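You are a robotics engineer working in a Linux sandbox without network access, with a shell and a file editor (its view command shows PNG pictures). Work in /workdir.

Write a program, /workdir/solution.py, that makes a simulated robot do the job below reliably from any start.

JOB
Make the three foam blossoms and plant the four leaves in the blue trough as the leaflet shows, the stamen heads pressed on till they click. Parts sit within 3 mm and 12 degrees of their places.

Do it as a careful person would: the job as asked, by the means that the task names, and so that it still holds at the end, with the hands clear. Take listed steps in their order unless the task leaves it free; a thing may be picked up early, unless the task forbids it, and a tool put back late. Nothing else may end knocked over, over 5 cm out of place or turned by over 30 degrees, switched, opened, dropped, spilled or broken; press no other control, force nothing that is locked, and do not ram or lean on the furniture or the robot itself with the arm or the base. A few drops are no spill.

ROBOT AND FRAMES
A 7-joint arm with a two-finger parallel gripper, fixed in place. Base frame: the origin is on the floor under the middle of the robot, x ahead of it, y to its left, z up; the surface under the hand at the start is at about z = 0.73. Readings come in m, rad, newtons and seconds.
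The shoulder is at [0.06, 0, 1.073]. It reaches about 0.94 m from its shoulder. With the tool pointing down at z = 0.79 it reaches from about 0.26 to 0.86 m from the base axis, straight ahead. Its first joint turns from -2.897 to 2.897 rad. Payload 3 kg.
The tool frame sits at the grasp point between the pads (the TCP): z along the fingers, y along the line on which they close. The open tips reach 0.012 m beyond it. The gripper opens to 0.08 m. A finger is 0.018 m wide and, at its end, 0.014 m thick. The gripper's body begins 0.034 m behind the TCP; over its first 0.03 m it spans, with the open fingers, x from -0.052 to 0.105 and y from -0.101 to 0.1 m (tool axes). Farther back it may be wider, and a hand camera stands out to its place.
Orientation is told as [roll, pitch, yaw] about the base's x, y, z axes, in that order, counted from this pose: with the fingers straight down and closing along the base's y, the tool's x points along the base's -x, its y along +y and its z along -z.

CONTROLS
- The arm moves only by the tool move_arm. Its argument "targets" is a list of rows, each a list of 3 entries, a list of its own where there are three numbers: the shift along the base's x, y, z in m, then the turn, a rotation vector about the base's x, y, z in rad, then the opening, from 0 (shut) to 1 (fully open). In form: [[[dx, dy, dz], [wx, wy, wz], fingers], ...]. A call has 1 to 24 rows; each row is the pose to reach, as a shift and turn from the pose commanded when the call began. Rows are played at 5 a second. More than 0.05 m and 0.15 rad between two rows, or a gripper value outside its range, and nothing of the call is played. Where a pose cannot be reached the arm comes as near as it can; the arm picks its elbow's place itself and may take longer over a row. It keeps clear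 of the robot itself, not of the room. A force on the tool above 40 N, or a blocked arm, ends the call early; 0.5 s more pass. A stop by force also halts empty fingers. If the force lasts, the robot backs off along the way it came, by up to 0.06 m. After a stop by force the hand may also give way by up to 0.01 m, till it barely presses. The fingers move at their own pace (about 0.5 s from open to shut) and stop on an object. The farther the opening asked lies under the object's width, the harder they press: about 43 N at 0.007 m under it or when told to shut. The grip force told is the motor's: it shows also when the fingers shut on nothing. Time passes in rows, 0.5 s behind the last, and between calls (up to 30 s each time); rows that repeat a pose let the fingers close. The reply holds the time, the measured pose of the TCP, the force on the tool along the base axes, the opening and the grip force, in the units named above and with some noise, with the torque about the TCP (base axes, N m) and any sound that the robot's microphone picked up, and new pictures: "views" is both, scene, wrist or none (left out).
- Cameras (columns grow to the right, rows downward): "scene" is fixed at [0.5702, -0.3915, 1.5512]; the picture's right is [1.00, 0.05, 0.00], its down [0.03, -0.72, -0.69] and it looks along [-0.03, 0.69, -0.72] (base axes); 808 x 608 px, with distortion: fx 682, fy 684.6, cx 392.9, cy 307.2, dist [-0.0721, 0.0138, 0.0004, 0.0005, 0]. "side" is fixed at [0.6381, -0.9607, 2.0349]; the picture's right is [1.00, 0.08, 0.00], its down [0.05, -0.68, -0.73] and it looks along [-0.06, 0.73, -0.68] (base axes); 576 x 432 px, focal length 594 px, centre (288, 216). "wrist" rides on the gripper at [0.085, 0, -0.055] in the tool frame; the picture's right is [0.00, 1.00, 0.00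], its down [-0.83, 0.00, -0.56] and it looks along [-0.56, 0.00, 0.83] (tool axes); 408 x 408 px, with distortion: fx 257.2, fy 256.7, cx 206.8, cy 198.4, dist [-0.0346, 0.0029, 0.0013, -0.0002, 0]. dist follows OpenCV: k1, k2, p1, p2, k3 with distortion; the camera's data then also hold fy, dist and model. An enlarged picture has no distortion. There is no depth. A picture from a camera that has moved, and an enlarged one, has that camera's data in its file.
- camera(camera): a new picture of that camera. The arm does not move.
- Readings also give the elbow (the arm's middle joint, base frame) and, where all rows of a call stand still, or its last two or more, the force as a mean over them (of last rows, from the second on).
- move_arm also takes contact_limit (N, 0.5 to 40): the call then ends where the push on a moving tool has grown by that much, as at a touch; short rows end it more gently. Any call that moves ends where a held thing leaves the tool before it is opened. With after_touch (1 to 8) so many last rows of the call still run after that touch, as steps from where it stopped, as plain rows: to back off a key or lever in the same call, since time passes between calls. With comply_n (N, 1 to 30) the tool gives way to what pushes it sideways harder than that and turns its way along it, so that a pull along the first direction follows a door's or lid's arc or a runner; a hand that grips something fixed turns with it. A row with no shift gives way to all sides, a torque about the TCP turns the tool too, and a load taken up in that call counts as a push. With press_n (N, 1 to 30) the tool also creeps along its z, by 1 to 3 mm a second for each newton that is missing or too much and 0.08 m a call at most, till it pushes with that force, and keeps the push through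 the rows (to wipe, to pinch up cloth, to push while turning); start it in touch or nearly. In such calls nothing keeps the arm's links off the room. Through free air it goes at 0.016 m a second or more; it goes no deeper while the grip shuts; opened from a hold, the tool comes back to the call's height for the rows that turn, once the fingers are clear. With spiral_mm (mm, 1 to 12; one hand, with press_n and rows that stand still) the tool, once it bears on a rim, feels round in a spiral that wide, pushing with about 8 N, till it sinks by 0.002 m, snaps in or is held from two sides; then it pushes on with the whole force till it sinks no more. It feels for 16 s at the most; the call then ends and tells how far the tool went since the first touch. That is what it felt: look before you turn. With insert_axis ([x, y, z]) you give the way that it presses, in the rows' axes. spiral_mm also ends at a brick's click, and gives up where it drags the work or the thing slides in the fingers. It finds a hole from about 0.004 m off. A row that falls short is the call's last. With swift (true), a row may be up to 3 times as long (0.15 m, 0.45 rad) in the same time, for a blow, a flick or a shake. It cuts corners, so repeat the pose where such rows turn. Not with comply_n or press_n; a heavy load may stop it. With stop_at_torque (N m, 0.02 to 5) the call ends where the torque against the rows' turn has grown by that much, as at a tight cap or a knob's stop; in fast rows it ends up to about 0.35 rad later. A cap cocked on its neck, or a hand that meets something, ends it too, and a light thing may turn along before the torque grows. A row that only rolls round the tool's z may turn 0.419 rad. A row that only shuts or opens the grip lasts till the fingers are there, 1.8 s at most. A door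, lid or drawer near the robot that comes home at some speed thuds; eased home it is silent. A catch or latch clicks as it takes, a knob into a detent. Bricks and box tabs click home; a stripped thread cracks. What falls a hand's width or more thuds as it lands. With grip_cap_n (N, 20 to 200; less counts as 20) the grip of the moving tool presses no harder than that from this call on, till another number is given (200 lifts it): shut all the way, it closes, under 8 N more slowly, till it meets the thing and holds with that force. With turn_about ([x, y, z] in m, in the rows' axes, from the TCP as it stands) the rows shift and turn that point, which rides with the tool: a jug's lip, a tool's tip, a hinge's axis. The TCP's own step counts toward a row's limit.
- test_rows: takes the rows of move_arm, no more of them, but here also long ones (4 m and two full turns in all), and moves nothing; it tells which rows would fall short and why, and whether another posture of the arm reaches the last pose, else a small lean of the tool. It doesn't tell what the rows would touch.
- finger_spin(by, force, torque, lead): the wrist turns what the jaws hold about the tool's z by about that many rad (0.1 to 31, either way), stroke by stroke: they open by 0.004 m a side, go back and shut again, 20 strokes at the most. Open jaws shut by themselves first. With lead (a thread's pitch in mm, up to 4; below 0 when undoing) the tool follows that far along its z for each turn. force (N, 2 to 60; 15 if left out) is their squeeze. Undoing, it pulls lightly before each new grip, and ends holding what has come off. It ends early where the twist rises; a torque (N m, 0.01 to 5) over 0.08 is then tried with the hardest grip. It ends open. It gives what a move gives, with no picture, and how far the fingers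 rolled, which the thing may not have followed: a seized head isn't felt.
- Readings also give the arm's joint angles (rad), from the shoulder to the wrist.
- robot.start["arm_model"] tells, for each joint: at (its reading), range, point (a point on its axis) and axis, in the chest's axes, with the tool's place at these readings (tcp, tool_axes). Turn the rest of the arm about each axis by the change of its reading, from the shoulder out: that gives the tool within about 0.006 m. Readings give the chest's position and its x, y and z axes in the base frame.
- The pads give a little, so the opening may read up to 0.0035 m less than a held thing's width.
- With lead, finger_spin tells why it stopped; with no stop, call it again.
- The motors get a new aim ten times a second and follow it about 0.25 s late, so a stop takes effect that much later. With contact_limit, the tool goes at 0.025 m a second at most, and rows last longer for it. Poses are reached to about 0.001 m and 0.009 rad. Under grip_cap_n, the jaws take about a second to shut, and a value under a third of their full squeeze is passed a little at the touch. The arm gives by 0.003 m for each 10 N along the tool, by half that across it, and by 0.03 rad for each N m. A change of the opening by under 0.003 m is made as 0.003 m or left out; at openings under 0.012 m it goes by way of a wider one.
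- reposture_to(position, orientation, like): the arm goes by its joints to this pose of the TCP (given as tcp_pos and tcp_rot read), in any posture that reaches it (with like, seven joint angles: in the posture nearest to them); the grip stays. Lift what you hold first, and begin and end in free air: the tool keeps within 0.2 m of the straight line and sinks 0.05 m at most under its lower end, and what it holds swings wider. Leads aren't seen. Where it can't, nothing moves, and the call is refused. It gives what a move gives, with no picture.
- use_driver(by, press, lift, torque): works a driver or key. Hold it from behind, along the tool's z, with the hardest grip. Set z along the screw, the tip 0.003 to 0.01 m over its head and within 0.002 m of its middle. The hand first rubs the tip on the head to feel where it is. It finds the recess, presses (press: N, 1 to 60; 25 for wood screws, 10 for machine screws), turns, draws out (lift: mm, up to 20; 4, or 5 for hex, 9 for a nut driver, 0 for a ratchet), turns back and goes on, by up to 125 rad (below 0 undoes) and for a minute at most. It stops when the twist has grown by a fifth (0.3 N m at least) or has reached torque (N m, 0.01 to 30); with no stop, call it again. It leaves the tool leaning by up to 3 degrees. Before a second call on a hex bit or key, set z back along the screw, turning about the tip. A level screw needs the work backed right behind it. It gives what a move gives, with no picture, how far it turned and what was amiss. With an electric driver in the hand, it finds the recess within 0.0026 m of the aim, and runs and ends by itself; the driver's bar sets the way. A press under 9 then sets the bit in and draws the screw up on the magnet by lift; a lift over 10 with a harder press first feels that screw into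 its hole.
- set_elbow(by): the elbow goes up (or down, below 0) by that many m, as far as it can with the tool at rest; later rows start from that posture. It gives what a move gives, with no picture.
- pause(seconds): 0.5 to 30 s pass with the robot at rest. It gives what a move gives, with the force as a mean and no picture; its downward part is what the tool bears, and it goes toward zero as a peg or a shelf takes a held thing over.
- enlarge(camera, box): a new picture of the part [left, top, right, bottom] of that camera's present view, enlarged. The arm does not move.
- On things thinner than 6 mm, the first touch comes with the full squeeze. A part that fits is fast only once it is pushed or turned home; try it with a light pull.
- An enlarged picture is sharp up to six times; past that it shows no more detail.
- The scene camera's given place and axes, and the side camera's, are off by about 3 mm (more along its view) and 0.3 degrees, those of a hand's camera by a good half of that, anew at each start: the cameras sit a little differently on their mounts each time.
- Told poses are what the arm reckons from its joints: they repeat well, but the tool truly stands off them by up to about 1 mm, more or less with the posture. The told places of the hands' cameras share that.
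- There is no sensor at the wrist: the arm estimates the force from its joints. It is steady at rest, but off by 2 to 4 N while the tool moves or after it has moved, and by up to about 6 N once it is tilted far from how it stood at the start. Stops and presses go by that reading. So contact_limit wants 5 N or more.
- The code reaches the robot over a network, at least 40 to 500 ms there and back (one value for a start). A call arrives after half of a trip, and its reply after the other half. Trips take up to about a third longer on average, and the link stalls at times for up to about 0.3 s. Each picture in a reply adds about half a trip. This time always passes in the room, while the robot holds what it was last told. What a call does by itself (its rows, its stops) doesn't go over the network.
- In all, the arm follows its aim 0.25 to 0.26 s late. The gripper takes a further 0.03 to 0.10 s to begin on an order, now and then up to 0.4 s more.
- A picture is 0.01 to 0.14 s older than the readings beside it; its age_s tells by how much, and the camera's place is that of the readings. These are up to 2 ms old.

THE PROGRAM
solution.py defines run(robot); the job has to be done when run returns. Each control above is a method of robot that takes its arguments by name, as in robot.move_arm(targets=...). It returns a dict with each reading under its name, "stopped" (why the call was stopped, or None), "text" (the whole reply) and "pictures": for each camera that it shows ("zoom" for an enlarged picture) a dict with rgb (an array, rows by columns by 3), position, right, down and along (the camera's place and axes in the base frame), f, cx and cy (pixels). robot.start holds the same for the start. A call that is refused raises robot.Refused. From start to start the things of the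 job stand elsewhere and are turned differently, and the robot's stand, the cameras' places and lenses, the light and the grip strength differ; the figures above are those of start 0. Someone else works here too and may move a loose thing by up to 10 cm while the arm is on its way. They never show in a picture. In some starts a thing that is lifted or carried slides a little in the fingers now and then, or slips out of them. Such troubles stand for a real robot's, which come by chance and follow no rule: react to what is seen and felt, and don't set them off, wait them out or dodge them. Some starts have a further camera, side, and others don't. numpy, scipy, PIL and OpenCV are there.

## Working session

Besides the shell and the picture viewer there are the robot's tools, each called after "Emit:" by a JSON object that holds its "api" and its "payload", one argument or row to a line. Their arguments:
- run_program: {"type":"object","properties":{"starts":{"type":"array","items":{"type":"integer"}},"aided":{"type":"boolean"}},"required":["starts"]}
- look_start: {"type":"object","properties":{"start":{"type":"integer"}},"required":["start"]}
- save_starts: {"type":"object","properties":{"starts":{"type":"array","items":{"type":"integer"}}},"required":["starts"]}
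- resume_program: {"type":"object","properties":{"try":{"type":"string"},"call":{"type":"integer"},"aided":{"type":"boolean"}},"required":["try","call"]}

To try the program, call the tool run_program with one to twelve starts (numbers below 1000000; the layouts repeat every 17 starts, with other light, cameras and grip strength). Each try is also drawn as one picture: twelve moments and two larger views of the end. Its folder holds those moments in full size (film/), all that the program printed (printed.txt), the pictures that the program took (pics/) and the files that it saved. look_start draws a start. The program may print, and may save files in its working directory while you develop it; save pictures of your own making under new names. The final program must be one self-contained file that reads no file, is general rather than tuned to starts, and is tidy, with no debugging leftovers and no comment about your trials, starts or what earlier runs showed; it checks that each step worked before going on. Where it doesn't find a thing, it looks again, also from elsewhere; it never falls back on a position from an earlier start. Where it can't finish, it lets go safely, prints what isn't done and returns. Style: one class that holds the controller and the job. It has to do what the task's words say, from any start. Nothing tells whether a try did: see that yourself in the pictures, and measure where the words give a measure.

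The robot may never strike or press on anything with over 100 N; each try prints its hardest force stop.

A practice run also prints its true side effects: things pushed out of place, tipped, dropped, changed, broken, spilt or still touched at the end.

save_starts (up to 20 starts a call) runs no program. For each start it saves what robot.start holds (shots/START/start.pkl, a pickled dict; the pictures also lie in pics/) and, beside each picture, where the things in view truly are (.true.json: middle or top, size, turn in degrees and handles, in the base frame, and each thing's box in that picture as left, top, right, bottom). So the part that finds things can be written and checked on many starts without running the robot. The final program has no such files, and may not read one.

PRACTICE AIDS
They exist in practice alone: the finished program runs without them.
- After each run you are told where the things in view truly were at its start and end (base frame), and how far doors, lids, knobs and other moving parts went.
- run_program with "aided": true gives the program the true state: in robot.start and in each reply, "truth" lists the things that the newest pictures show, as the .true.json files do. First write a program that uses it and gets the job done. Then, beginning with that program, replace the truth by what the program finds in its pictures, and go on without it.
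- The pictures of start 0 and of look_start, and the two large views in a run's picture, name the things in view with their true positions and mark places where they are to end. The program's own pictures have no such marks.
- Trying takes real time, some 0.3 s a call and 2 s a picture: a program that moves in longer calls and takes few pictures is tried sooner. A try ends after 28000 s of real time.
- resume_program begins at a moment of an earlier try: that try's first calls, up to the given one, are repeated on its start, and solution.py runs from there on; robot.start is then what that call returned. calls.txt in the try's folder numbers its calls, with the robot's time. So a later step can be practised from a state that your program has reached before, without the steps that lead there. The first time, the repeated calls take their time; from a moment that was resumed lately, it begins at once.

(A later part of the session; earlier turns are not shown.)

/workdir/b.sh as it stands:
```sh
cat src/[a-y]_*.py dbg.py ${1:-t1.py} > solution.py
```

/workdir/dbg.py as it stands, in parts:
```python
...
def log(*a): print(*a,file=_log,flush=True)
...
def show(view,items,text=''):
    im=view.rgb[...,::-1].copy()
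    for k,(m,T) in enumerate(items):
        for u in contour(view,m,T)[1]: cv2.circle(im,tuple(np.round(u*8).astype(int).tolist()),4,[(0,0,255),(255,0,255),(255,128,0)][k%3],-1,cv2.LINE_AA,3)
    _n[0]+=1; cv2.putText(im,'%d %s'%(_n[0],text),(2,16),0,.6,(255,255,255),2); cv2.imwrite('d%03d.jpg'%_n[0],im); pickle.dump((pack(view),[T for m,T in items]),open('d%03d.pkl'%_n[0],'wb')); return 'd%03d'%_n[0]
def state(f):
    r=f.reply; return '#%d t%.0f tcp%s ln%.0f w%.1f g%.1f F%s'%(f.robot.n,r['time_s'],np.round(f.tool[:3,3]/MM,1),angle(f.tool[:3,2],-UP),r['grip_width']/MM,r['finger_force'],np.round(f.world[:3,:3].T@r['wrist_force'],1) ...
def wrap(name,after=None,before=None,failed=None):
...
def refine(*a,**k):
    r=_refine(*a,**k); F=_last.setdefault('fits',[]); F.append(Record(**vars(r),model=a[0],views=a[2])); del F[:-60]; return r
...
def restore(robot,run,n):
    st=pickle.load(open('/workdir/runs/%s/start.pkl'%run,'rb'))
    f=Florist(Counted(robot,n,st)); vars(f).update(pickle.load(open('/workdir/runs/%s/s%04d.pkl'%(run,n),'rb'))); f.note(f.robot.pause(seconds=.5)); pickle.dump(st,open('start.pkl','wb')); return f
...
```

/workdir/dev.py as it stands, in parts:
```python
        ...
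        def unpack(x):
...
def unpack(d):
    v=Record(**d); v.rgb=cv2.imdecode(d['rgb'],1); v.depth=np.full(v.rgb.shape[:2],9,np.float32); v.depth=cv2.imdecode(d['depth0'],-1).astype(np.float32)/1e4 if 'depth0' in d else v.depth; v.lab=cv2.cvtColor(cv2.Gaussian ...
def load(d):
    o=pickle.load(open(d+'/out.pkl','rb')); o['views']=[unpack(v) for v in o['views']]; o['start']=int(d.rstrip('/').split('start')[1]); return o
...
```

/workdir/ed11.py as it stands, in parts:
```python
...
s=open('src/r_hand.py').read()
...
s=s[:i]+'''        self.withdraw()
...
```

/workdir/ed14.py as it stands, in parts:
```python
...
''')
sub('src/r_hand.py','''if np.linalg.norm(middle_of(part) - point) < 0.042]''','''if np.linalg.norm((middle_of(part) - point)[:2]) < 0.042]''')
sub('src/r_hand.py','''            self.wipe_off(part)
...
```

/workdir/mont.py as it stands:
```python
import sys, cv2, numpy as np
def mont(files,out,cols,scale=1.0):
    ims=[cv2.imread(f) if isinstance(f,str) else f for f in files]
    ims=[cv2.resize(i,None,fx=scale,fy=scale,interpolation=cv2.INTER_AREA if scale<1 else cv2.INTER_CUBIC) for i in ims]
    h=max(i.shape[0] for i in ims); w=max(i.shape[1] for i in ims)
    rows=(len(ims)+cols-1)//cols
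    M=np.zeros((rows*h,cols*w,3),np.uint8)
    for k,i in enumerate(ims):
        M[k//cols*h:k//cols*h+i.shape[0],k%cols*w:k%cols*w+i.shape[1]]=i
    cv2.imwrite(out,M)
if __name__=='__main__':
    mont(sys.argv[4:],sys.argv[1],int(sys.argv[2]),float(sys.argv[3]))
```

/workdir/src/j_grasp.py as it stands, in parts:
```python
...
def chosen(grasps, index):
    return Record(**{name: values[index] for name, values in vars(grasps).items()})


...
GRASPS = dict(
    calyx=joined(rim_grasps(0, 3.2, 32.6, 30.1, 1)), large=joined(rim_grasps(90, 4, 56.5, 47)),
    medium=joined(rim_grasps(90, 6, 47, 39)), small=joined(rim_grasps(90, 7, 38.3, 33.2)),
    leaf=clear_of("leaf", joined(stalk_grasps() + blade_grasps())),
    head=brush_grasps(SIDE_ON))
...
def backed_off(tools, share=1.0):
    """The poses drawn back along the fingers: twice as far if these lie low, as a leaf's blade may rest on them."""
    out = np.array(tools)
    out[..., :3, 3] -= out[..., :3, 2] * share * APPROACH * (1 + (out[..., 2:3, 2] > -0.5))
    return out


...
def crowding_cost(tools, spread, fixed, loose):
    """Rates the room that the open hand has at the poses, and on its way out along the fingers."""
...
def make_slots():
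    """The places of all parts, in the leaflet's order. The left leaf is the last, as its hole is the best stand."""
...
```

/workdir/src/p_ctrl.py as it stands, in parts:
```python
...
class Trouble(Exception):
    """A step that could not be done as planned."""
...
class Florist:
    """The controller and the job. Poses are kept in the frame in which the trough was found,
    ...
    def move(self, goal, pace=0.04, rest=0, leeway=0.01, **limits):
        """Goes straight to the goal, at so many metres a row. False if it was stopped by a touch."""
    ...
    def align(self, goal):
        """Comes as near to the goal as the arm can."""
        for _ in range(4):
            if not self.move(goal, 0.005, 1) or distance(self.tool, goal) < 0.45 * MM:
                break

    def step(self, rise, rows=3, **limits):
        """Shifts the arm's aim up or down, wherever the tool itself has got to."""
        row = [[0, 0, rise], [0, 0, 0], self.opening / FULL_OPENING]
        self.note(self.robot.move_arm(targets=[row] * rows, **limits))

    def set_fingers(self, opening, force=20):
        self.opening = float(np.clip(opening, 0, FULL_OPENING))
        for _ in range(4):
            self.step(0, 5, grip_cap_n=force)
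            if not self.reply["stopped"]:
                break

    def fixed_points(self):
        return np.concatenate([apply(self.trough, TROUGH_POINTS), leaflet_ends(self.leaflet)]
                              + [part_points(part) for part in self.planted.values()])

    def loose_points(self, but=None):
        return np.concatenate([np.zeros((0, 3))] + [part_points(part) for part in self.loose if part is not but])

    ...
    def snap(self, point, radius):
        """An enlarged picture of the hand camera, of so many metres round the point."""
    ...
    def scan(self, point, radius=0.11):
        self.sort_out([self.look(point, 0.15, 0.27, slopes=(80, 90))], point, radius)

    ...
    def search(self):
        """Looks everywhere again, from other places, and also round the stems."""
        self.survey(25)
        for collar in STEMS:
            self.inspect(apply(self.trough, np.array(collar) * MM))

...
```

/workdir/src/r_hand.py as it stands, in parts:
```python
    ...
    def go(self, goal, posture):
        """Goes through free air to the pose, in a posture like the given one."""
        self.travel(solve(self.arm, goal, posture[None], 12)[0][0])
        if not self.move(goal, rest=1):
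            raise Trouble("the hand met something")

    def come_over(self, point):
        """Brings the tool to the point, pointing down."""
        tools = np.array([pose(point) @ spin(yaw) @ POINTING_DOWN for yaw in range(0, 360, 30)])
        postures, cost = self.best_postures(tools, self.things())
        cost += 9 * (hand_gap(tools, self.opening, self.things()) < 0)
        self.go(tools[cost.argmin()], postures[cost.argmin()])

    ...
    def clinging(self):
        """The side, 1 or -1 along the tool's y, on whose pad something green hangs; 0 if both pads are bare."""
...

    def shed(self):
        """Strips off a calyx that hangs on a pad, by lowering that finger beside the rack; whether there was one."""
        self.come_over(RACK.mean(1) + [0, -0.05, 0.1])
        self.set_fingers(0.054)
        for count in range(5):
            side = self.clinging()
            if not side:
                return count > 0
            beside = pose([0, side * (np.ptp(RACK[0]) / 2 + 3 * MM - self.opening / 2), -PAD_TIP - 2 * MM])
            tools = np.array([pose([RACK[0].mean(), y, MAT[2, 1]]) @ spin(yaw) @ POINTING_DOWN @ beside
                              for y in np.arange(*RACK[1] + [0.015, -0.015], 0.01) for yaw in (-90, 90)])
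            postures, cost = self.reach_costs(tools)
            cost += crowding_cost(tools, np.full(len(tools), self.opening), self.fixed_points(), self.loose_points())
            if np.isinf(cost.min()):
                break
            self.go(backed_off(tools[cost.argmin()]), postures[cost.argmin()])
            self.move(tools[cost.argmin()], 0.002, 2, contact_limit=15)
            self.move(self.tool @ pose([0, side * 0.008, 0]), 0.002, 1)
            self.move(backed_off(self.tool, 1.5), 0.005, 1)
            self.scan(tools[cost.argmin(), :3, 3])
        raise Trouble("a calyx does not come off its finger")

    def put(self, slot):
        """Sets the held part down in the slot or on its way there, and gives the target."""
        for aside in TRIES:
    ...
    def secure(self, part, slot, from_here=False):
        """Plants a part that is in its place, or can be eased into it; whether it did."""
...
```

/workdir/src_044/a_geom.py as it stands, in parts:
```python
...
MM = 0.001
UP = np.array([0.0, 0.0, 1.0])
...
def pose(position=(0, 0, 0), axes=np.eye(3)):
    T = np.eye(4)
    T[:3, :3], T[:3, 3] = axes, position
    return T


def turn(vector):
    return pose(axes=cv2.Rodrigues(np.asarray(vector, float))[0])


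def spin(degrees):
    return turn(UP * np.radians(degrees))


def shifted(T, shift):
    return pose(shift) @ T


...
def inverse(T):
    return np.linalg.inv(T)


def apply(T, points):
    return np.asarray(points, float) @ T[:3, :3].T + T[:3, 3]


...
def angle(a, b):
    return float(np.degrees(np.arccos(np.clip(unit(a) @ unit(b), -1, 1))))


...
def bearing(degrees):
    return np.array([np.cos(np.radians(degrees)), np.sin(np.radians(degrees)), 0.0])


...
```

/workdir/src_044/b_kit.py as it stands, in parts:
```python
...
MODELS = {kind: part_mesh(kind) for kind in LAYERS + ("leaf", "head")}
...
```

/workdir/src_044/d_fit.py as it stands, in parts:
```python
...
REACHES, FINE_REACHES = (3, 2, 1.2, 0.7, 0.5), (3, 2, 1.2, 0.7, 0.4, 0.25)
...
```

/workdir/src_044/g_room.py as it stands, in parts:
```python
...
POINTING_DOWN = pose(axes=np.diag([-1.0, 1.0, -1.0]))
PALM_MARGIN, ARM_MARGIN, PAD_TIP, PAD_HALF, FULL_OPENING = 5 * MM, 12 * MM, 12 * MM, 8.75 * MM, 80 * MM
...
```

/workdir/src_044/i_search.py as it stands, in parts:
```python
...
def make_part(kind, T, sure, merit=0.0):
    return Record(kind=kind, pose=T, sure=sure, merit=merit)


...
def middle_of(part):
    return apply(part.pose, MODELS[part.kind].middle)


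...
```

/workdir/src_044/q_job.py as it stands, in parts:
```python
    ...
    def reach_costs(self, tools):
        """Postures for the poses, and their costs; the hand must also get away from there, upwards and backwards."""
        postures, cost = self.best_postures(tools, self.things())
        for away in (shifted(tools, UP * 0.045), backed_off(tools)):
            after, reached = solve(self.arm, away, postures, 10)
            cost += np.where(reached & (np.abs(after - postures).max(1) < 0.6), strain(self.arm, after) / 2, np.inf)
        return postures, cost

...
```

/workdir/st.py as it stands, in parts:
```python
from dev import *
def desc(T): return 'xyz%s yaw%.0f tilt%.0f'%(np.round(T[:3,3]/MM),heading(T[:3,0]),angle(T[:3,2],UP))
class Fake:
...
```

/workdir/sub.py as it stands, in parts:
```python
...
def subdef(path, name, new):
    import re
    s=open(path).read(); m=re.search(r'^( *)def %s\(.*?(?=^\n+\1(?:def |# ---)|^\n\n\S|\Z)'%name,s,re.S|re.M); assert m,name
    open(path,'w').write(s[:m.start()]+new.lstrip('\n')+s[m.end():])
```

View /workdir/runs/048_start82/film.png

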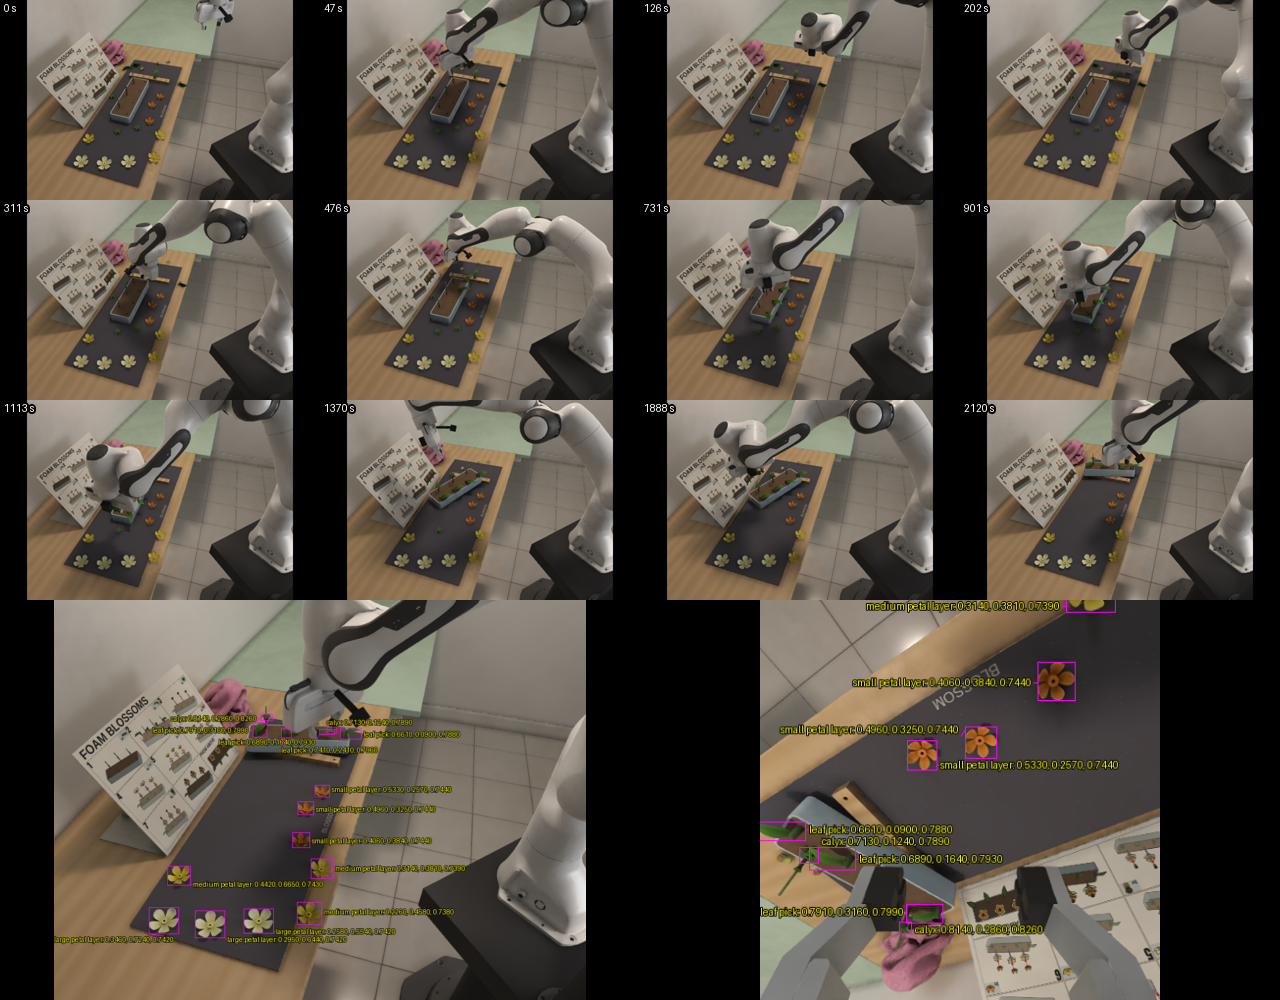

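```bash
cd /workdir; cd runs/048_start82; python3 ../../mont.py /tmp/m.png 4 0.8 d001.jpg d004.jpg d005.jpg d006.jpg d029.jpg d030.jpg d033.jpg d035.jpg d036.jpg d037.jpg d038.jpg d039.jpg; grep -n "wiped" -B6 -A6 ../042_*/log.txt | cut -c1-200 | head -40
```

```text
1:  wiped fit0.88 n3 sq0.00 d001 #600 t860 tcp[98.1 27.6 36.5] ln3 w44.0 g0.1 F[-1.4 -1.8  4.2]
2-let go #601 t862 tcp[99.2 29.  70.7] ln3 w44.0 g0.0 F[-0.2 -2.3 -0.3]
3-  NO SLACK [ 0.1  0.7 -0. ] fit0.29 n1 sq-0.00 d002
4-  NO SLACK [-0.9  1.  -0.1] fit0.37 n1 sq-0.00 d003
5-  TROUGH xyz[2.4 3.7 0. ] yaw1.1 tilt0.0
6-  SITS d0.5 a0.5/2.4 xyz[97.1 27.  30. ] yaw-1.3 tilt0.5 fit0.95 n6 sq0.00 d004
7-  tamped #622 t895 tcp[  2.8  25.6 114.8] ln0 w7.7 g0.0 F[ 0.4  0.1 -0.7]
```

View /tmp/m.png

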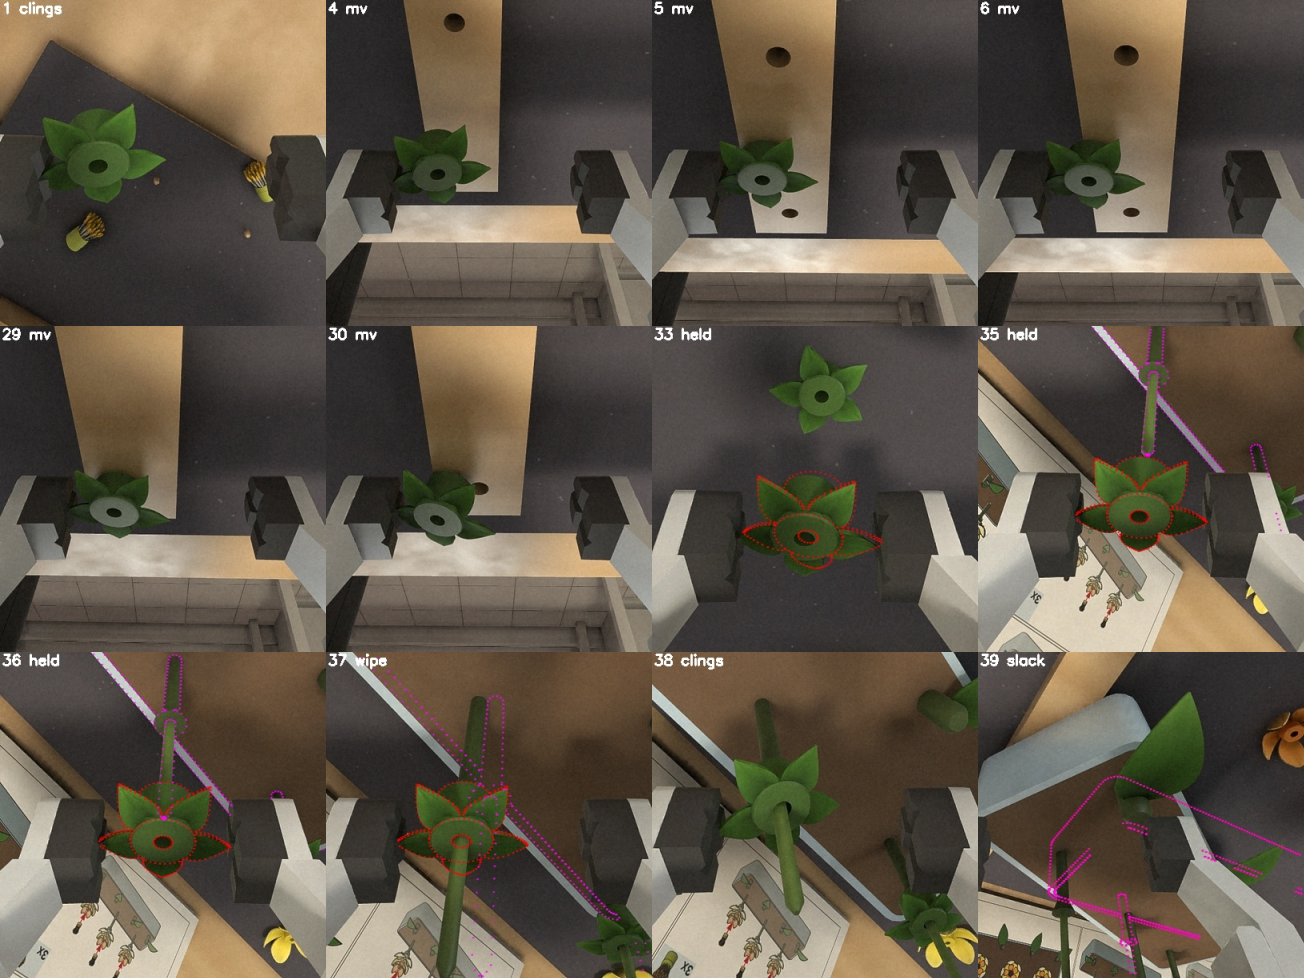

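```bash
cd /workdir; export OMP_NUM_THREADS=1 OPENBLAS_NUM_THREADS=1; cat > chk41.py <<'E'
exec(open('dev.py').read())
import re
TIPS=np.array([17.1*bearing(72*k)+UP*8.1 for k in range(5)])*MM
def tips(T,tool,w):
    p=apply(inverse(tool)@T,TIPS)/MM; a,b=p[p[:,1].argmin()],p[p[:,1].argmax()]
    return 'L x%5.1f z%5.1f in%5.1f | R x%5.1f z%5.1f in%5.1f'%(a[0],a[2],-a[1]-w/2,b[0],b[2],b[1]-w/2)
for run,d,side in (('048_start82','d001',-1),('048_start82','d003',-1),('048_start82','d027',-1),('048_start82','d037',-1)):
    pk,Ts=pickle.load(open(f'runs/{run}/{d}.pkl','rb')); v=unpack(pk); w=v.opening/MM
    fits=[refine(MODELS['calyx'],v.tool@pose(np.array([x,side*(w/2-15),15.5])*MM)@turn([0,np.pi+t,0])@spin(y),[v],shift=2,tilt=8,twist=8) for x in (-2,2) for t in (-.3,0,.3) for y in range(0,72,12)]
    b=max(fits,key=lambda f:f.fit); b=refine(MODELS['calyx'],b.pose,[v],FINE_REACHES[2:],shift=3)
    print(run,d,'fit%.2f'%b.fit,'w%.1f'%w,tips(b.pose,v.tool,w),'tilt%.0f'%angle(b.pose[:3,2],-v.tool[:3,2]))
for r in sorted(glob.glob('runs/039_*')+glob.glob('runs/04[34]_*')):
    cur=None;first=False
    for l in open(r+'/log.txt'):
        if l.startswith('=='): cur=l.split()[1]
        if l.startswith(' plan'): first=True; G=l.split(' G ')[1].strip()
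        if cur=='calyx' and first and l.startswith('  held'):
            first=False; d=re.search(r' (d\d+) #',l)[1]; pk,Ts=pickle.load(open(f'{r}/{d}.pkl','rb')); w=pk['opening']/MM
            print(r[5:].replace('_start','/'),d,re.search(r'fit[\d.]+',l)[0],re.search(r'w[\d.]+ g[-\d.]+',l)[0],tips(Ts[0],pk['tool'],w),G[G.find('th'):-4])
E
python3 chk41.py 2>&1 | cut -c1-150
```

```text
048_start82 d001 fit0.76 w54.0 L x -4.9 z  7.1 in  3.9 | R x -3.2 z 12.6 in-25.9 tilt11
048_start82 d003 fit0.75 w54.0 L x -5.0 z  7.2 in  3.9 | R x -3.3 z 12.9 in-25.9 tilt12
048_start82 d027 fit0.78 w54.0 L x -4.7 z  7.4 in  2.8 | R x -4.8 z 12.7 in-24.8 tilt11
048_start82 d037 fit0.70 w44.5 L x -4.5 z  7.5 in  1.7 | R x -6.0 z  8.0 in-13.7 tilt5
039/28 d084 fit0.80 w30.2 g2.1 L x -3.8 z  6.8 in  1.1 | R x -5.0 z  8.5 in  1.1 th0 ln2
039/28 d088 fit0.83 w30.0 g1.8 L x -4.5 z  7.4 in  1.2 | R x -5.1 z  7.8 in  1.0 th0 ln0
039/28 d092 fit0.75 w30.0 g2.0 L x  3.8 z  7.0 in  0.8 | R x  4.2 z  5.5 in  1.4 th0 ln0
039/32 d069 fit0.82 w29.3 g3.1 L x -5.6 z  8.2 in  1.0 | R x -5.4 z  8.1 in  1.2 th9 ln9
039/32 d075 fit0.74 w29.3 g2.6 L x  4.0 z  8.3 in  1.1 | R x  3.3 z  9.7 in  1.1 th9 ln9
039/32 d079 fit0.69 w29.3 g3.5 L x  3.7 z  7.1 in  1.0 | R x  2.8 z  7.3 in  1.2 th0 ln0
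039/36 d092 fit0.76 w30.2 g1.9 L x  4.1 z  7.5 in  1.1 | R x  3.5 z  8.6 in  1.1 th9 ln9
039/36 d098 fit0.87 w28.8 g2.9 L x  4.4 z  6.8 in  0.4 | R x -4.7 z  6.2 in  0.8 th1 ln0
039/36 d123 fit0.72 w29.8 g1.9 L x  4.1 z  7.0 in  1.1 | R x  2.7 z  6.9 in  1.1 th0 ln0
039/42 d071 fit0.82 w30.1 g1.5 L x -4.7 z  7.0 in  0.9 | R x -5.0 z  6.8 in  1.3 th9 ln9
039/42 d075 fit0.76 w30.1 g2.3 L x -4.4 z  6.9 in  1.2 | R x -5.6 z  7.1 in  0.9 th9 ln9
039/42 d081 fit0.80 w28.8 g3.2 L x -4.7 z  7.2 in  1.0 | R x -5.9 z  8.1 in  1.1 th0 ln1
039/42 d090 fit0.73 w30.1 g1.0 L x  6.2 z  6.2 in  0.5 | R x  1.2 z  7.5 in  1.3 th0 ln1
039/46 d069 fit0.69 w30.1 g1.5 L x  4.5 z  7.4 in  1.2 | R x  3.4 z  7.5 in  1.0 th0 ln1
039/46 d075 fit0.63 w30.2 g1.8 L x  5.4 z  6.1 in  1.4 | R x  4.1 z  5.6 in  0.8 th0 ln1
039/46 d082 fit0.72 w30.1 g2.2 L x  3.9 z  6.7 in  1.4 | R x  3.3 z  6.8 in  0.8 th0 ln0
039/47 d127 fit0.88 w28.7 g3.1 L x  3.6 z  6.0 in  0.9 | R x  1.6 z 10.3 in  0.5 th7 ln7
039/47 d131 fit0.73 w29.0 g2.4 L x  4.7 z  5.9 in  1.5 | R x  3.9 z  5.4 in  0.7 th0 ln0
039/47 d137 fit0.72 w29.0 g2.6 L x  4.2 z  7.0 in  1.3 | R x  3.6 z  5.7 in  0.9 th0 ln1
039/50 d060 fit0.76 w30.0 g2.0 L x  4.1 z  7.9 in  1.0 | R x  3.0 z  9.0 in  1.1 th9 ln9
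039/50 d064 fit0.78 w30.4 g2.2 L x  3.3 z  8.6 in  0.6 | R x  3.9 z  8.7 in  1.5 th9 ln9
039/50 d070 fit0.76 w30.4 g2.0 L x -4.2 z  6.9 in  0.8 | R x -4.3 z  6.4 in  1.3 th9 ln9
039/51 d072 fit0.76 w29.3 g2.1 L x  4.6 z  8.2 in  1.1 | R x  3.9 z  9.1 in  1.1 th0 ln0
039/51 d076 fit0.79 w29.3 g2.8 L x  4.1 z  7.2 in  1.2 | R x  3.2 z  6.5 in  1.0 th9 ln9
039/51 d082 fit0.74 w29.7 g2.3 L x  3.7 z  7.1 in  0.8 | R x  5.1 z  6.6 in  1.4 th0 ln1
039/52 d061 fit0.76 w29.4 g2.2 L x -4.0 z  8.5 in  1.1 | R x -4.6 z  8.8 in  1.1 th0 ln0
039/52 d065 fit0.71 w29.4 g2.4 L x  4.8 z  6.5 in  1.1 | R x  4.6 z  6.6 in  1.1 th0 ln0
039/52 d075 fit0.72 w29.7 g2.8 L x -4.3 z  6.2 in  0.7 | R x -5.0 z  7.1 in  1.5 th0 ln0
039/53 d065 fit0.77 w29.9 g2.2 L x  3.3 z  8.2 in  1.1 | R x  2.3 z  8.2 in  1.1 th9 ln9
039/53 d071 fit0.83 w28.4 g3.3 L x  3.1 z  6.1 in  0.7 | R x -5.2 z  7.1 in  0.7 th1 ln0
039/53 d077 fit0.78 w29.9 g2.1 L x -4.2 z  7.7 in  1.1 | R x -5.2 z  8.0 in  1.0 th0 ln0
043/54 d068 fit0.71 w30.4 g1.7 L x  3.3 z  8.1 in  1.2 | R x  2.2 z  9.0 in  0.9 th9 ln9
043/54 d074 fit0.75 w30.4 g1.8 L x  4.6 z  7.5 in  0.7 | R x  4.8 z  7.0 in  1.4 th0 ln0
043/54 d083 fit0.76 w30.4 g1.5 L x -4.0 z  7.4 in  1.0 | R x -4.3 z  7.6 in  1.1 th0 ln0
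043/55 d095 fit0.78 w29.4 g2.8 L x  4.9 z  7.3 in  1.1 | R x  4.4 z  8.2 in  1.0 th0 ln0
043/55 d099 fit0.75 w30.3 g1.2 L x  4.2 z  8.0 in  1.2 | R x  3.2 z  8.8 in  0.9 th9 ln9
043/55 d103 fit0.72 w29.4 g2.6 L x  4.6 z  7.1 in  1.2 | R x  3.6 z  7.4 in  1.0 th0 ln0
043/56 d081 fit0.85 w30.4 g2.0 L x -5.5 z  8.0 in  1.1 | R x -4.7 z  6.0 in  1.0 th9 ln9
043/56 d089 fit0.82 w30.7 g1.6 L x -4.3 z  7.4 in  0.5 | R x -4.3 z  7.2 in  1.3 th9 ln9
043/56 d093 fit0.74 w30.4 g1.4 L x  4.2 z  7.2 in  1.0 | R x  3.4 z  7.3 in  1.1 th0 ln0
043/56 d097 fit0.73 w30.7 g1.3 L x  4.2 z  6.6 in  1.0 | R x  3.5 z  7.2 in  0.8 th0 ln0
043/57 d084 fit0.74 w30.4 g1.6 L x  4.7 z  8.2 in  0.7 | R x  5.7 z  8.3 in  1.4 th0 ln0
043/57 d088 fit0.79 w29.7 g2.4 L x  4.5 z  8.3 in  1.1 | R x  3.5 z  9.3 in  1.0 th0 ln0
043/57 d092 fit0.82 w30.4 g1.9 L x -4.9 z  7.6 in  1.0 | R x -4.8 z  6.5 in  1.1 th9 ln9
043/58 d072 fit0.70 w30.4 g1.8 L x -3.4 z  5.9 in  1.0 | R x -4.5 z  7.2 in  1.0 th0 ln1
043/58 d076 fit0.92 w30.4 g1.3 L x -8.0 z  8.0 in  1.0 | R x -8.3 z  8.5 in  1.1 th27 ln27
043/58 d082 fit0.75 w29.7 g2.6 L x  4.5 z  6.0 in  1.2 | R x  3.4 z  6.1 in  1.0 th0 ln1
043/59 d091 fit0.76 w30.1 g1.5 L x -4.6 z  7.0 in  1.0 | R x -5.0 z  6.9 in  1.2 th9 ln9
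043/59 d098 fit0.83 w29.9 g2.1 L x -4.8 z  6.9 in  1.2 | R x -5.8 z  7.8 in  1.0 th9 ln9
043/59 d104 fit0.76 w29.9 g2.0 L x -4.9 z  7.4 in  1.5 | R x -4.5 z  7.5 in  0.7 th0 ln0
043/60 d099 fit0.71 w29.5 g2.6 L x  2.4 z  5.0 in  0.3 | R x -2.6 z  6.2 in  1.0 th0 ln0
043/60 d103 fit0.75 w30.1 g2.8 L x  3.8 z  8.8 in  1.0 | R x  5.2 z  7.4 in  1.1 th0 ln0
043/60 d107 fit0.77 w30.1 g1.4 L x  3.7 z  8.3 in  1.2 | R x  2.6 z  8.4 in  1.0 th9 ln9
043/62 d085 fit0.76 w30.2 g1.7 L x  4.2 z  7.6 in  1.2 | R x  4.0 z  9.3 in  1.0 th0 ln0
043/62 d089 fit0.81 w29.4 g2.8 L x -3.6 z  6.7 in  1.0 | R x -4.1 z  7.8 in  1.2 th0 ln0
043/62 d093 fit0.81 w30.2 g2.2 L x  3.8 z  8.0 in  0.9 | R x  4.1 z  6.6 in  1.3 th0 ln0
043/64 d088 fit0.82 w30.1 g2.2 L x -3.7 z  7.3 in  1.0 | R x -4.0 z  7.6 in  1.2 th0 ln0
043/64 d092 fit0.72 w30.4 g1.5 L x  4.2 z  5.9 in  1.4 | R x  3.9 z  6.5 in  0.7 th0 ln0
043/64 d098 fit0.67 w30.1 g2.4 L x  5.5 z  5.7 in  1.2 | R x  4.5 z  7.0 in  1.0 th0 ln1
043/66 d071 fit0.76 w29.8 g2.1 L x -3.7 z  6.5 in  1.0 | R x -4.4 z  6.4 in  1.2 th0 ln0
043/66 d077 fit0.76 w30.4 g1.9 L x  3.3 z  8.5 in  1.2 | R x  2.1 z  7.3 in  0.9 th9 ln9
043/66 d086 fit0.81 w29.6 g2.2 L x -6.6 z  8.7 in  1.0 | R x -7.2 z  9.5 in  1.2 th18 ln18
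044/68 d075 fit0.77 w30.4 g1.7 L x  3.5 z  8.4 in  0.9 | R x  4.8 z  7.8 in  1.2 th0 ln0
044/68 d079 fit0.72 w29.8 g2.5 L x  5.3 z  7.6 in  1.3 | R x  4.2 z  7.9 in  0.9 th9 ln9
044/68 d085 fit0.74 w30.3 g1.8 L x  3.8 z  7.4 in  0.8 | R x  4.9 z  7.6 in  1.4 th0 ln0
044/69 d069 fit0.81 w30.5 g1.9 L x -3.5 z  5.7 in  1.0 | R x -4.4 z  6.5 in  1.0 th0 ln1
044/69 d075 fit0.72 w30.0 g1.6 L x  3.6 z  7.1 in  0.7 | R x  4.6 z  6.8 in  1.5 th0 ln1
044/69 d079 fit0.81 w30.7 g1.8 L x -4.3 z  7.7 in  0.7 | R x -4.6 z  7.5 in  1.1 th9 ln9
044/70 d084 fit0.79 w29.5 g2.4 L x  4.3 z  8.3 in  1.3 | R x  3.2 z  9.4 in  0.8 th9 ln9
044/70 d090 fit0.87 w28.3 g2.6 L x  3.1 z  6.2 in  0.9 | R x -4.4 z  7.1 in  0.7 th1 ln0
044/70 d092 fit0.82 w30.5 g1.3 L x  2.0 z  9.6 in  1.3 | R x  1.7 z 10.8 in  0.7 th27 ln27
044/70 d096 fit0.84 w30.5 g1.6 L x -3.8 z  7.1 in  1.2 | R x -4.4 z  7.6 in  0.9 th0 ln0
044/76 d094 fit0.78 w29.4 g2.3 L x -5.0 z  6.4 in  1.0 | R x -5.9 z  7.2 in  1.2 th9 ln9
044/76 d098 fit0.77 w29.4 g2.7 L x -5.0 z  7.7 in  1.2 | R x -6.1 z  6.2 in  0.9 th9 ln9
044/76 d102 fit0.72 w29.4 g2.8 L x -4.1 z  6.8 in  1.0 | R x -5.0 z  7.7 in  1.2 th0 ln0
044/78 d093 fit0.75 w30.4 g1.5 L x -4.5 z  7.4 in  0.9 | R x -5.2 z  7.8 in  1.3 th9 ln8
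044/78 d099 fit0.74 w29.4 g1.9 L x -4.4 z  7.7 in  0.9 | R x -4.5 z  7.4 in  1.3 th0 ln1
044/78 d105 fit0.77 w29.4 g2.2 L x  5.0 z  7.1 in  1.2 | R x  3.5 z  7.1 in  0.9 th0 ln0
044/78 d109 fit0.75 w30.1 g1.4 L x  5.1 z  6.4 in  1.0 | R x  4.4 z  6.9 in  1.1 th0 ln0
044/79 d093 fit0.78 w29.9 g2.3 L x -5.1 z  8.6 in  1.1 | R x -5.6 z 10.0 in  1.0 th9 ln8
044/79 d097 fit0.76 w29.5 g2.4 L x -3.7 z  6.7 in  1.7 | R x -4.3 z  7.6 in  0.5 th0 ln0
044/79 d101 fit0.76 w30.2 g1.7 L x  4.0 z  7.0 in  1.1 | R x  5.4 z  6.7 in  1.1 th0 ln0
044/80 d075 fit0.59 w30.3 g1.4 L x  3.4 z  7.7 in  0.9 | R x  5.1 z  6.7 in  1.2 th0 ln0
044/80 d082 fit0.61 w30.3 g1.9 L x  4.4 z  7.3 in  1.2 | R x  3.1 z  8.8 in  0.9 th0 ln1
044/80 d089 fit0.62 w29.6 g2.6 L x  5.0 z  6.3 in  1.2 | R x  4.1 z  7.4 in  1.0 th0 ln0
044/82 d073 fit0.86 w27.5 g3.6 L x  3.4 z  5.8 in  0.8 | R x 12.7 z  6.5 in  1.1 th0 ln0
044/82 d085 fit0.86 w30.5 g2.1 L x -4.3 z  7.8 in  1.0 | R x -3.4 z  7.6 in  1.0 th0 ln1
044/84 d064 fit0.80 w30.2 g1.8 L x  4.2 z  6.8 in  1.4 | R x  3.8 z  7.5 in  0.8 th0 ln0
044/84 d074 fit0.83 w30.2 g1.5 L x  4.0 z  8.7 in  1.2 | R x  2.8 z  9.4 in  1.0 th9 ln9
044/84 d090 fit0.83 w30.5 g1.2 L x -4.1 z  8.2 in  1.1 | R x -5.0 z  7.6 in  0.9 th0 ln1
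044/84 d096 fit0.83 w30.5 g1.7 L x -4.3 z  7.0 in  1.1 | R x -4.6 z  7.1 in  1.0 th0 ln1
```

```bash
cd /workdir; cat > t2.py <<'E'
def run(robot):
    f=restore(robot,'044_start82',737)
    f.loose=[p for p in f.loose if p.sure]
    pic=lambda: show(f.snap(apply(f.tool,UP*.008),.04),[],'mv')
    f.come_over(RACK.mean(1) + [0, -0.05, 0.1]); side=-1
    beside = pose([0, side * (np.ptp(RACK[0]) / 2 + 2 * MM - f.opening / 2), -PAD_TIP - 2 * MM])
    tools = np.array([pose([RACK[0].mean(), y, MAT[2, 1]]) @ spin(yaw) @ POINTING_DOWN @ beside for y in (-.1,) for yaw in (-90, 90)])
    postures, cost = f.reach_costs(tools); k=cost.argmin()
    f.go(backed_off(tools[k]), postures[k]); f.align(shifted(tools[k],UP*.022)); log(state(f),pic())
    for i in range(16):
        f.step(-2*MM); log(state(f),pic() if i%2 else '')
        if f.reply['stopped'] or f.tool[2,3]<tools[k][2,3]+MM: break
    f.move(f.tool @ pose([0, side * 0.008, 0]), 0.002, 1); log(state(f),pic())
    f.move(backed_off(f.tool, 1.5), 0.005, 1); log(state(f),pic(),f.clinging())
E
sh b.sh t2.py
```

```text
(no output)
```

Emit:
{"api": "resume_program", "payload": {
  "try": "044_start82",
  "call": 737
}}

```text
start 82: the program ran to its end; ended at 1020 s after 34 calls; force stops 0; side effects: none; picture: runs/049_start82/film.png
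truly, at the start (base frame, m): calyx middle [0.395, 0.458, 0.742], turned 144.0 degrees; large petal layer middle [0.255, 0.557, 0.742], turned -66.0 degrees; medium petal layer middle [0.314, 0.383, 0.739], turned 44.0 degrees; small petal layer middle [0.403, 0.388, 0.744], turned -27.0 degrees; calyx middle [0.419, 0.541, 0.742], turned -86.0 degrees; large petal layer middle [0.293, 0.647, 0.742], turned -20.0 degrees; medium petal layer middle [0.439, 0.669, 0.743], turned 80.0 degrees; small petal layer middle [0.494, 0.329, 0.744], turned 34.0 degrees; calyx middle [0.652, 0.486, 0.742], turned 152.0 degrees; large petal layer middle [0.343, 0.728, 0.742], turned 89.0 degrees; medium petal layer middle [0.226, 0.459, 0.738], turned -107.0 degrees; small petal layer middle [0.531, 0.261, 0.744], turned 23.0 degrees; leaf pick middle [0.563, 0.093, 0.745], turned -145.0 degrees; leaf pick middle [0.689, 0.201, 0.758], turned -45.0 degrees; leaf pick middle [0.864, 0.245, 0.751], turned -123.0 degrees; leaf pick middle [0.845, 0.317, 0.741], turned 120.0 degrees
truly, at the end (base frame, m): calyx middle [0.651, 0.193, 0.76], turned 156.0 degrees; large petal layer middle [0.255, 0.557, 0.742], turned -66.0 degrees; medium petal layer middle [0.314, 0.383, 0.739], turned 44.0 degrees; small petal layer middle [0.403, 0.388, 0.744], turned -27.0 degrees; calyx middle [0.419, 0.541, 0.742], turned -86.0 degrees; large petal layer middle [0.293, 0.647, 0.742], turned -20.0 degrees; medium petal layer middle [0.439, 0.669, 0.743], turned 80.0 degrees; small petal layer middle [0.494, 0.329, 0.744], turned 34.0 degrees; calyx middle [0.521, 0.487, 0.812], turned 101.0 degrees; large petal layer middle [0.344, 0.728, 0.742], turned 89.0 degrees; medium petal layer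 middle [0.226, 0.458, 0.738], turned -107.0 degrees; small petal layer middle [0.531, 0.261, 0.744], turned 23.0 degrees; leaf pick middle [0.573, 0.328, 0.779], turned -119.0 degrees; leaf pick middle [0.438, 0.471, 0.779], turned 175.0 degrees; leaf pick middle [0.499, 0.4, 0.779], turned -149.0 degrees; leaf pick middle [0.646, 0.27, 0.779], turned -82.0 degrees
```

```bash
cd /workdir; cut -c1-200 runs/049_start82/log.txt; cd runs/049_start82; python3 ../../mont.py /tmp/m.png 4 0.7 d0*.jpg
```

```text
#747 t998 tcp[210.9 -99.9  -3.7] ln0 w54.0 g0.1 F[-1.3  0.7  0.2] d001
#749 t999 tcp[210.4 -99.7  -5. ] ln0 w54.0 g0.8 F[-1.3 -0.4  2.9] 
#750 t1000 tcp[ 210.5 -100.3   -7.1] ln0 w54.0 g1.1 F[-0.8  1.6  3.7] d002
#752 t1002 tcp[ 210.  -100.4   -8.6] ln0 w54.0 g0.4 F[-1.7  1.   3.4] 
#753 t1003 tcp[ 210.5 -100.    -9.3] ln1 w54.0 g1.0 F[-2.1 -0.3  5.5] d003
#755 t1004 tcp[210.5 -99.7  -9.7] ln1 w54.0 g0.8 F[-2.3 -0.8  9.2] 
#756 t1006 tcp[210.6 -99.8 -10. ] ln1 w54.0 g1.1 F[-2.5  0.4 11.1] d004
#758 t1007 tcp[210.2 -99.3 -10.8] ln1 w54.0 g1.4 F[-3.4 -0.7 15.1] 
#759 t1008 tcp[210.2 -99.  -11.3] ln1 w54.0 g0.7 F[-3.2 -1.4 18.2] d005
#761 t1010 tcp[210.2 -98.7 -12. ] ln1 w54.2 g1.5 F[-3.2 -1.3 22.4] 
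#762 t1011 tcp[210.1 -98.5 -12.4] ln1 w54.2 g1.4 F[-3.4 -1.8 24.4] d006
#764 t1013 tcp[209.9 -98.  -12.8] ln1 w54.2 g1.9 F[-3.7 -3.4 29. ] 
#765 t1014 tcp[ 210.8 -101.2  -27.7] ln0 w53.7 g0.1 F[-1.3 -0.8  3. ] d007
#767 t1016 tcp[ 203.3 -100.1  -27.9] ln0 w54.0 g1.5 F[ 1.1 -1.2  1.2] d008
#769 t1019 tcp[ 202.4 -100.2   24.5] ln0 w54.0 g0.0 F[ 2.3  1.3 -0.5] d009 0
```

View /tmp/m.png

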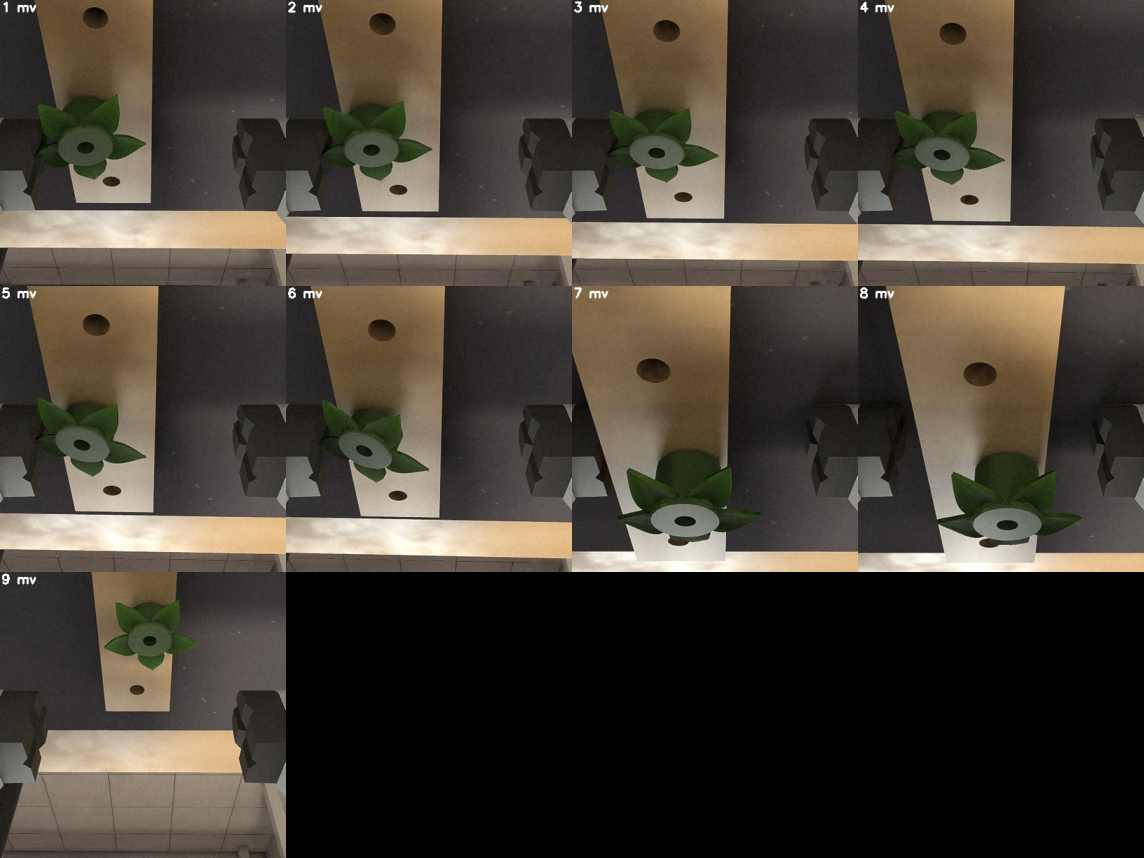

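```bash
cd /workdir; cat > ed15.py <<'E'
from sub import *
subdef('src/r_hand.py','wipe_off','''
    def strip(self, depth, aside):
        """Pushes a finger down past the calyx that hangs on it and rests on something, and draws it away sideways."""
        start = self.tool
        for _ in range(16):
            if start[2, 3] - self.tool[2, 3] < depth and np.linalg.norm(self.reply["wrist_force"]) < 33:
                self.step(-2 * MM)
        self.move(shifted(self.tool, aside), 0.002, 1, contact_limit=12)
        self.move(shifted(start, aside), 0.002, 1, leeway=0.03)
        self.align(shifted(start, aside))

    def wipe_off(self, part):
        """A calyx that follows a finger on its stem has a sepal lodged in the pad: strips it off there."""
        for _ in range(4):
            part.pose, across = self.tool @ part.in_hand, self.tool[:3, 1]
            view = self.snap(middle_of(part), 0.04)
            fit = max((refine(MODELS["calyx"], shifted(part.pose, across * y * MM), [view], shift=1.5, tilt=4, twist=8)
                       for y in (0, -5.5, 5.5)), key=lambda fit: fit.fit)
            aside = (fit.pose[:3, 3] - part.pose[:3, 3]) @ across
            if fit.fit < 0.7 or abs(aside) < 3.5 * MM:
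                return
            self.strip(0.009, across * aside)
''')
subdef('src/r_hand.py','shed','''
    def shed(self):
        """Strips off a calyx that hangs on a pad, with that finger beside the rack; whether there was one."""
        self.come_over(RACK.mean(1) + [0, -0.05, 0.1])
        self.set_fingers(0.054)
        for count in range(5):
            side = self.clinging()
            if not side:
                return count > 0
            beside = pose([0, side * (np.ptp(RACK[0]) / 2 + 2 * MM - self.opening / 2), -PAD_TIP - 2 * MM])
            tools = np.array([pose([RACK[0].mean(), y, MAT[2, 1]]) @ spin(yaw) @ POINTING_DOWN @ beside
                              for y in np.arange(*RACK[1] + [0.04, -0.02], 0.01) for yaw in (-90, 90)])
            postures, cost = self.reach_costs(tools)
            cost += crowding_cost(tools, np.full(len(tools), self.opening), self.fixed_points(), self.loose_points())
            if np.isinf(cost.min()):
                break
            lowest = tools[cost.argmin()]
            self.go(backed_off(lowest), postures[cost.argmin()])
            self.align(shifted(lowest, UP * 0.022))
            self.strip(0.019, lowest[:3, 1] * side * 0.008)
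            self.move(backed_off(self.tool), 0.008, 1)
            self.scan(lowest[:3, 3])
        raise Trouble("a calyx does not come off its finger")
''')
E
python3 ed15.py; cat >> dbg.py <<'E'
wrap('strip',lambda f,r,t,*a: log('  stripped',state(f),show(f.snap(apply(f.tool,UP*.008),.04),[],'strip')))
E
cat > t2.py <<'E'
def run(robot):
    globals()['CAP']=737+90
    f=restore(robot,'044_start82',737)
    f.loose=[p for p in f.loose if p.sure]
    wrap('step',lambda f,r,t,rise,*a,**k: log('    step',state(f)) if rise<0 else 0)
    f.come_over(np.array([0,-.1,.13])); f.set_fingers(.0301)
    v=f.snap(apply(f.tool,UP*.008),.04)
    b=max([refine(MODELS['calyx'],v.tool@pose(np.array([x,0,15.5])*MM)@turn([0,np.pi+t,0])@spin(y),[v],shift=(.5,1,1),axes=v.tool[:3,:3],tilt=8,twist=8) for x in (0.5,) for t in (-.2,0,.2) for y in range(0,72,12)],key=lambda f:f.fit)
    p=make_part('calyx',b.pose,True); p.in_hand=p.seat=inverse(f.tool)@b.pose; p.grasp=chosen(GRASPS['calyx'],0); p.rests=[]; f.held=p
    Florist.gripping=lambda s:True
    slot=[s for s in make_slots() if s.name=='calyx of blossom 2'][0]
    try: f.put(slot); f.secure(p,slot,True)
    except (Trouble,Missing) as e: log(e)
    log('END',state(f))
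E
sh b.sh t2.py
```

```text
(no output)
```

Emit:
{"api": "resume_program", "payload": {
  "try": "044_start82",
  "call": 737
}}

```text
start 82: the program ran to its end; ended at 1068 s after 76 calls; force stops 2, the hardest at 42 N; side effects: none; picture: runs/050_start82/film.png
truly, at the start (base frame, m): calyx middle [0.395, 0.458, 0.742], turned 144.0 degrees; large petal layer middle [0.255, 0.557, 0.742], turned -66.0 degrees; medium petal layer middle [0.314, 0.383, 0.739], turned 44.0 degrees; small petal layer middle [0.403, 0.388, 0.744], turned -27.0 degrees; calyx middle [0.419, 0.541, 0.742], turned -86.0 degrees; large petal layer middle [0.293, 0.647, 0.742], turned -20.0 degrees; medium petal layer middle [0.439, 0.669, 0.743], turned 80.0 degrees; small petal layer middle [0.494, 0.329, 0.744], turned 34.0 degrees; calyx middle [0.652, 0.486, 0.742], turned 152.0 degrees; large petal layer middle [0.343, 0.728, 0.742], turned 89.0 degrees; medium petal layer middle [0.226, 0.459, 0.738], turned -107.0 degrees; small petal layer middle [0.531, 0.261, 0.744], turned 23.0 degrees; leaf pick middle [0.563, 0.093, 0.745], turned -145.0 degrees; leaf pick middle [0.689, 0.201, 0.758], turned -45.0 degrees; leaf pick middle [0.864, 0.245, 0.751], turned -123.0 degrees; leaf pick middle [0.845, 0.317, 0.741], turned 120.0 degrees
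truly, at the end (base frame, m): calyx middle [0.59, 0.434, 0.83], turned 93.0 degrees; large petal layer middle [0.255, 0.558, 0.742], turned -66.0 degrees; medium petal layer middle [0.314, 0.383, 0.739], turned 45.0 degrees; small petal layer middle [0.403, 0.388, 0.744], turned -27.0 degrees; calyx middle [0.419, 0.541, 0.742], turned -86.0 degrees; large petal layer middle [0.293, 0.648, 0.742], turned -20.0 degrees; medium petal layer middle [0.439, 0.67, 0.743], turned 80.0 degrees; small petal layer middle [0.494, 0.33, 0.744], turned 34.0 degrees; calyx middle [0.521, 0.499, 0.812], turned 101.0 degrees; large petal layer middle [0.344, 0.729, 0.742], turned 89.0 degrees; medium petal layer middle [0.226, 0.459, 0.738], turned -107.0 degrees; small petal layer middle [0.531, 0.262, 0.744], turned 23.0 degrees; leaf pick middle [0.574, 0.342, 0.779], turned -119.0 degrees; leaf pick middle [0.438, 0.483, 0.779], turned 177.0 degrees; leaf pick middle [0.5, 0.413, 0.779], turned -149.0 degrees; leaf pick middle [0.647, 0.283, 0.779], turned -83.0 degrees
```

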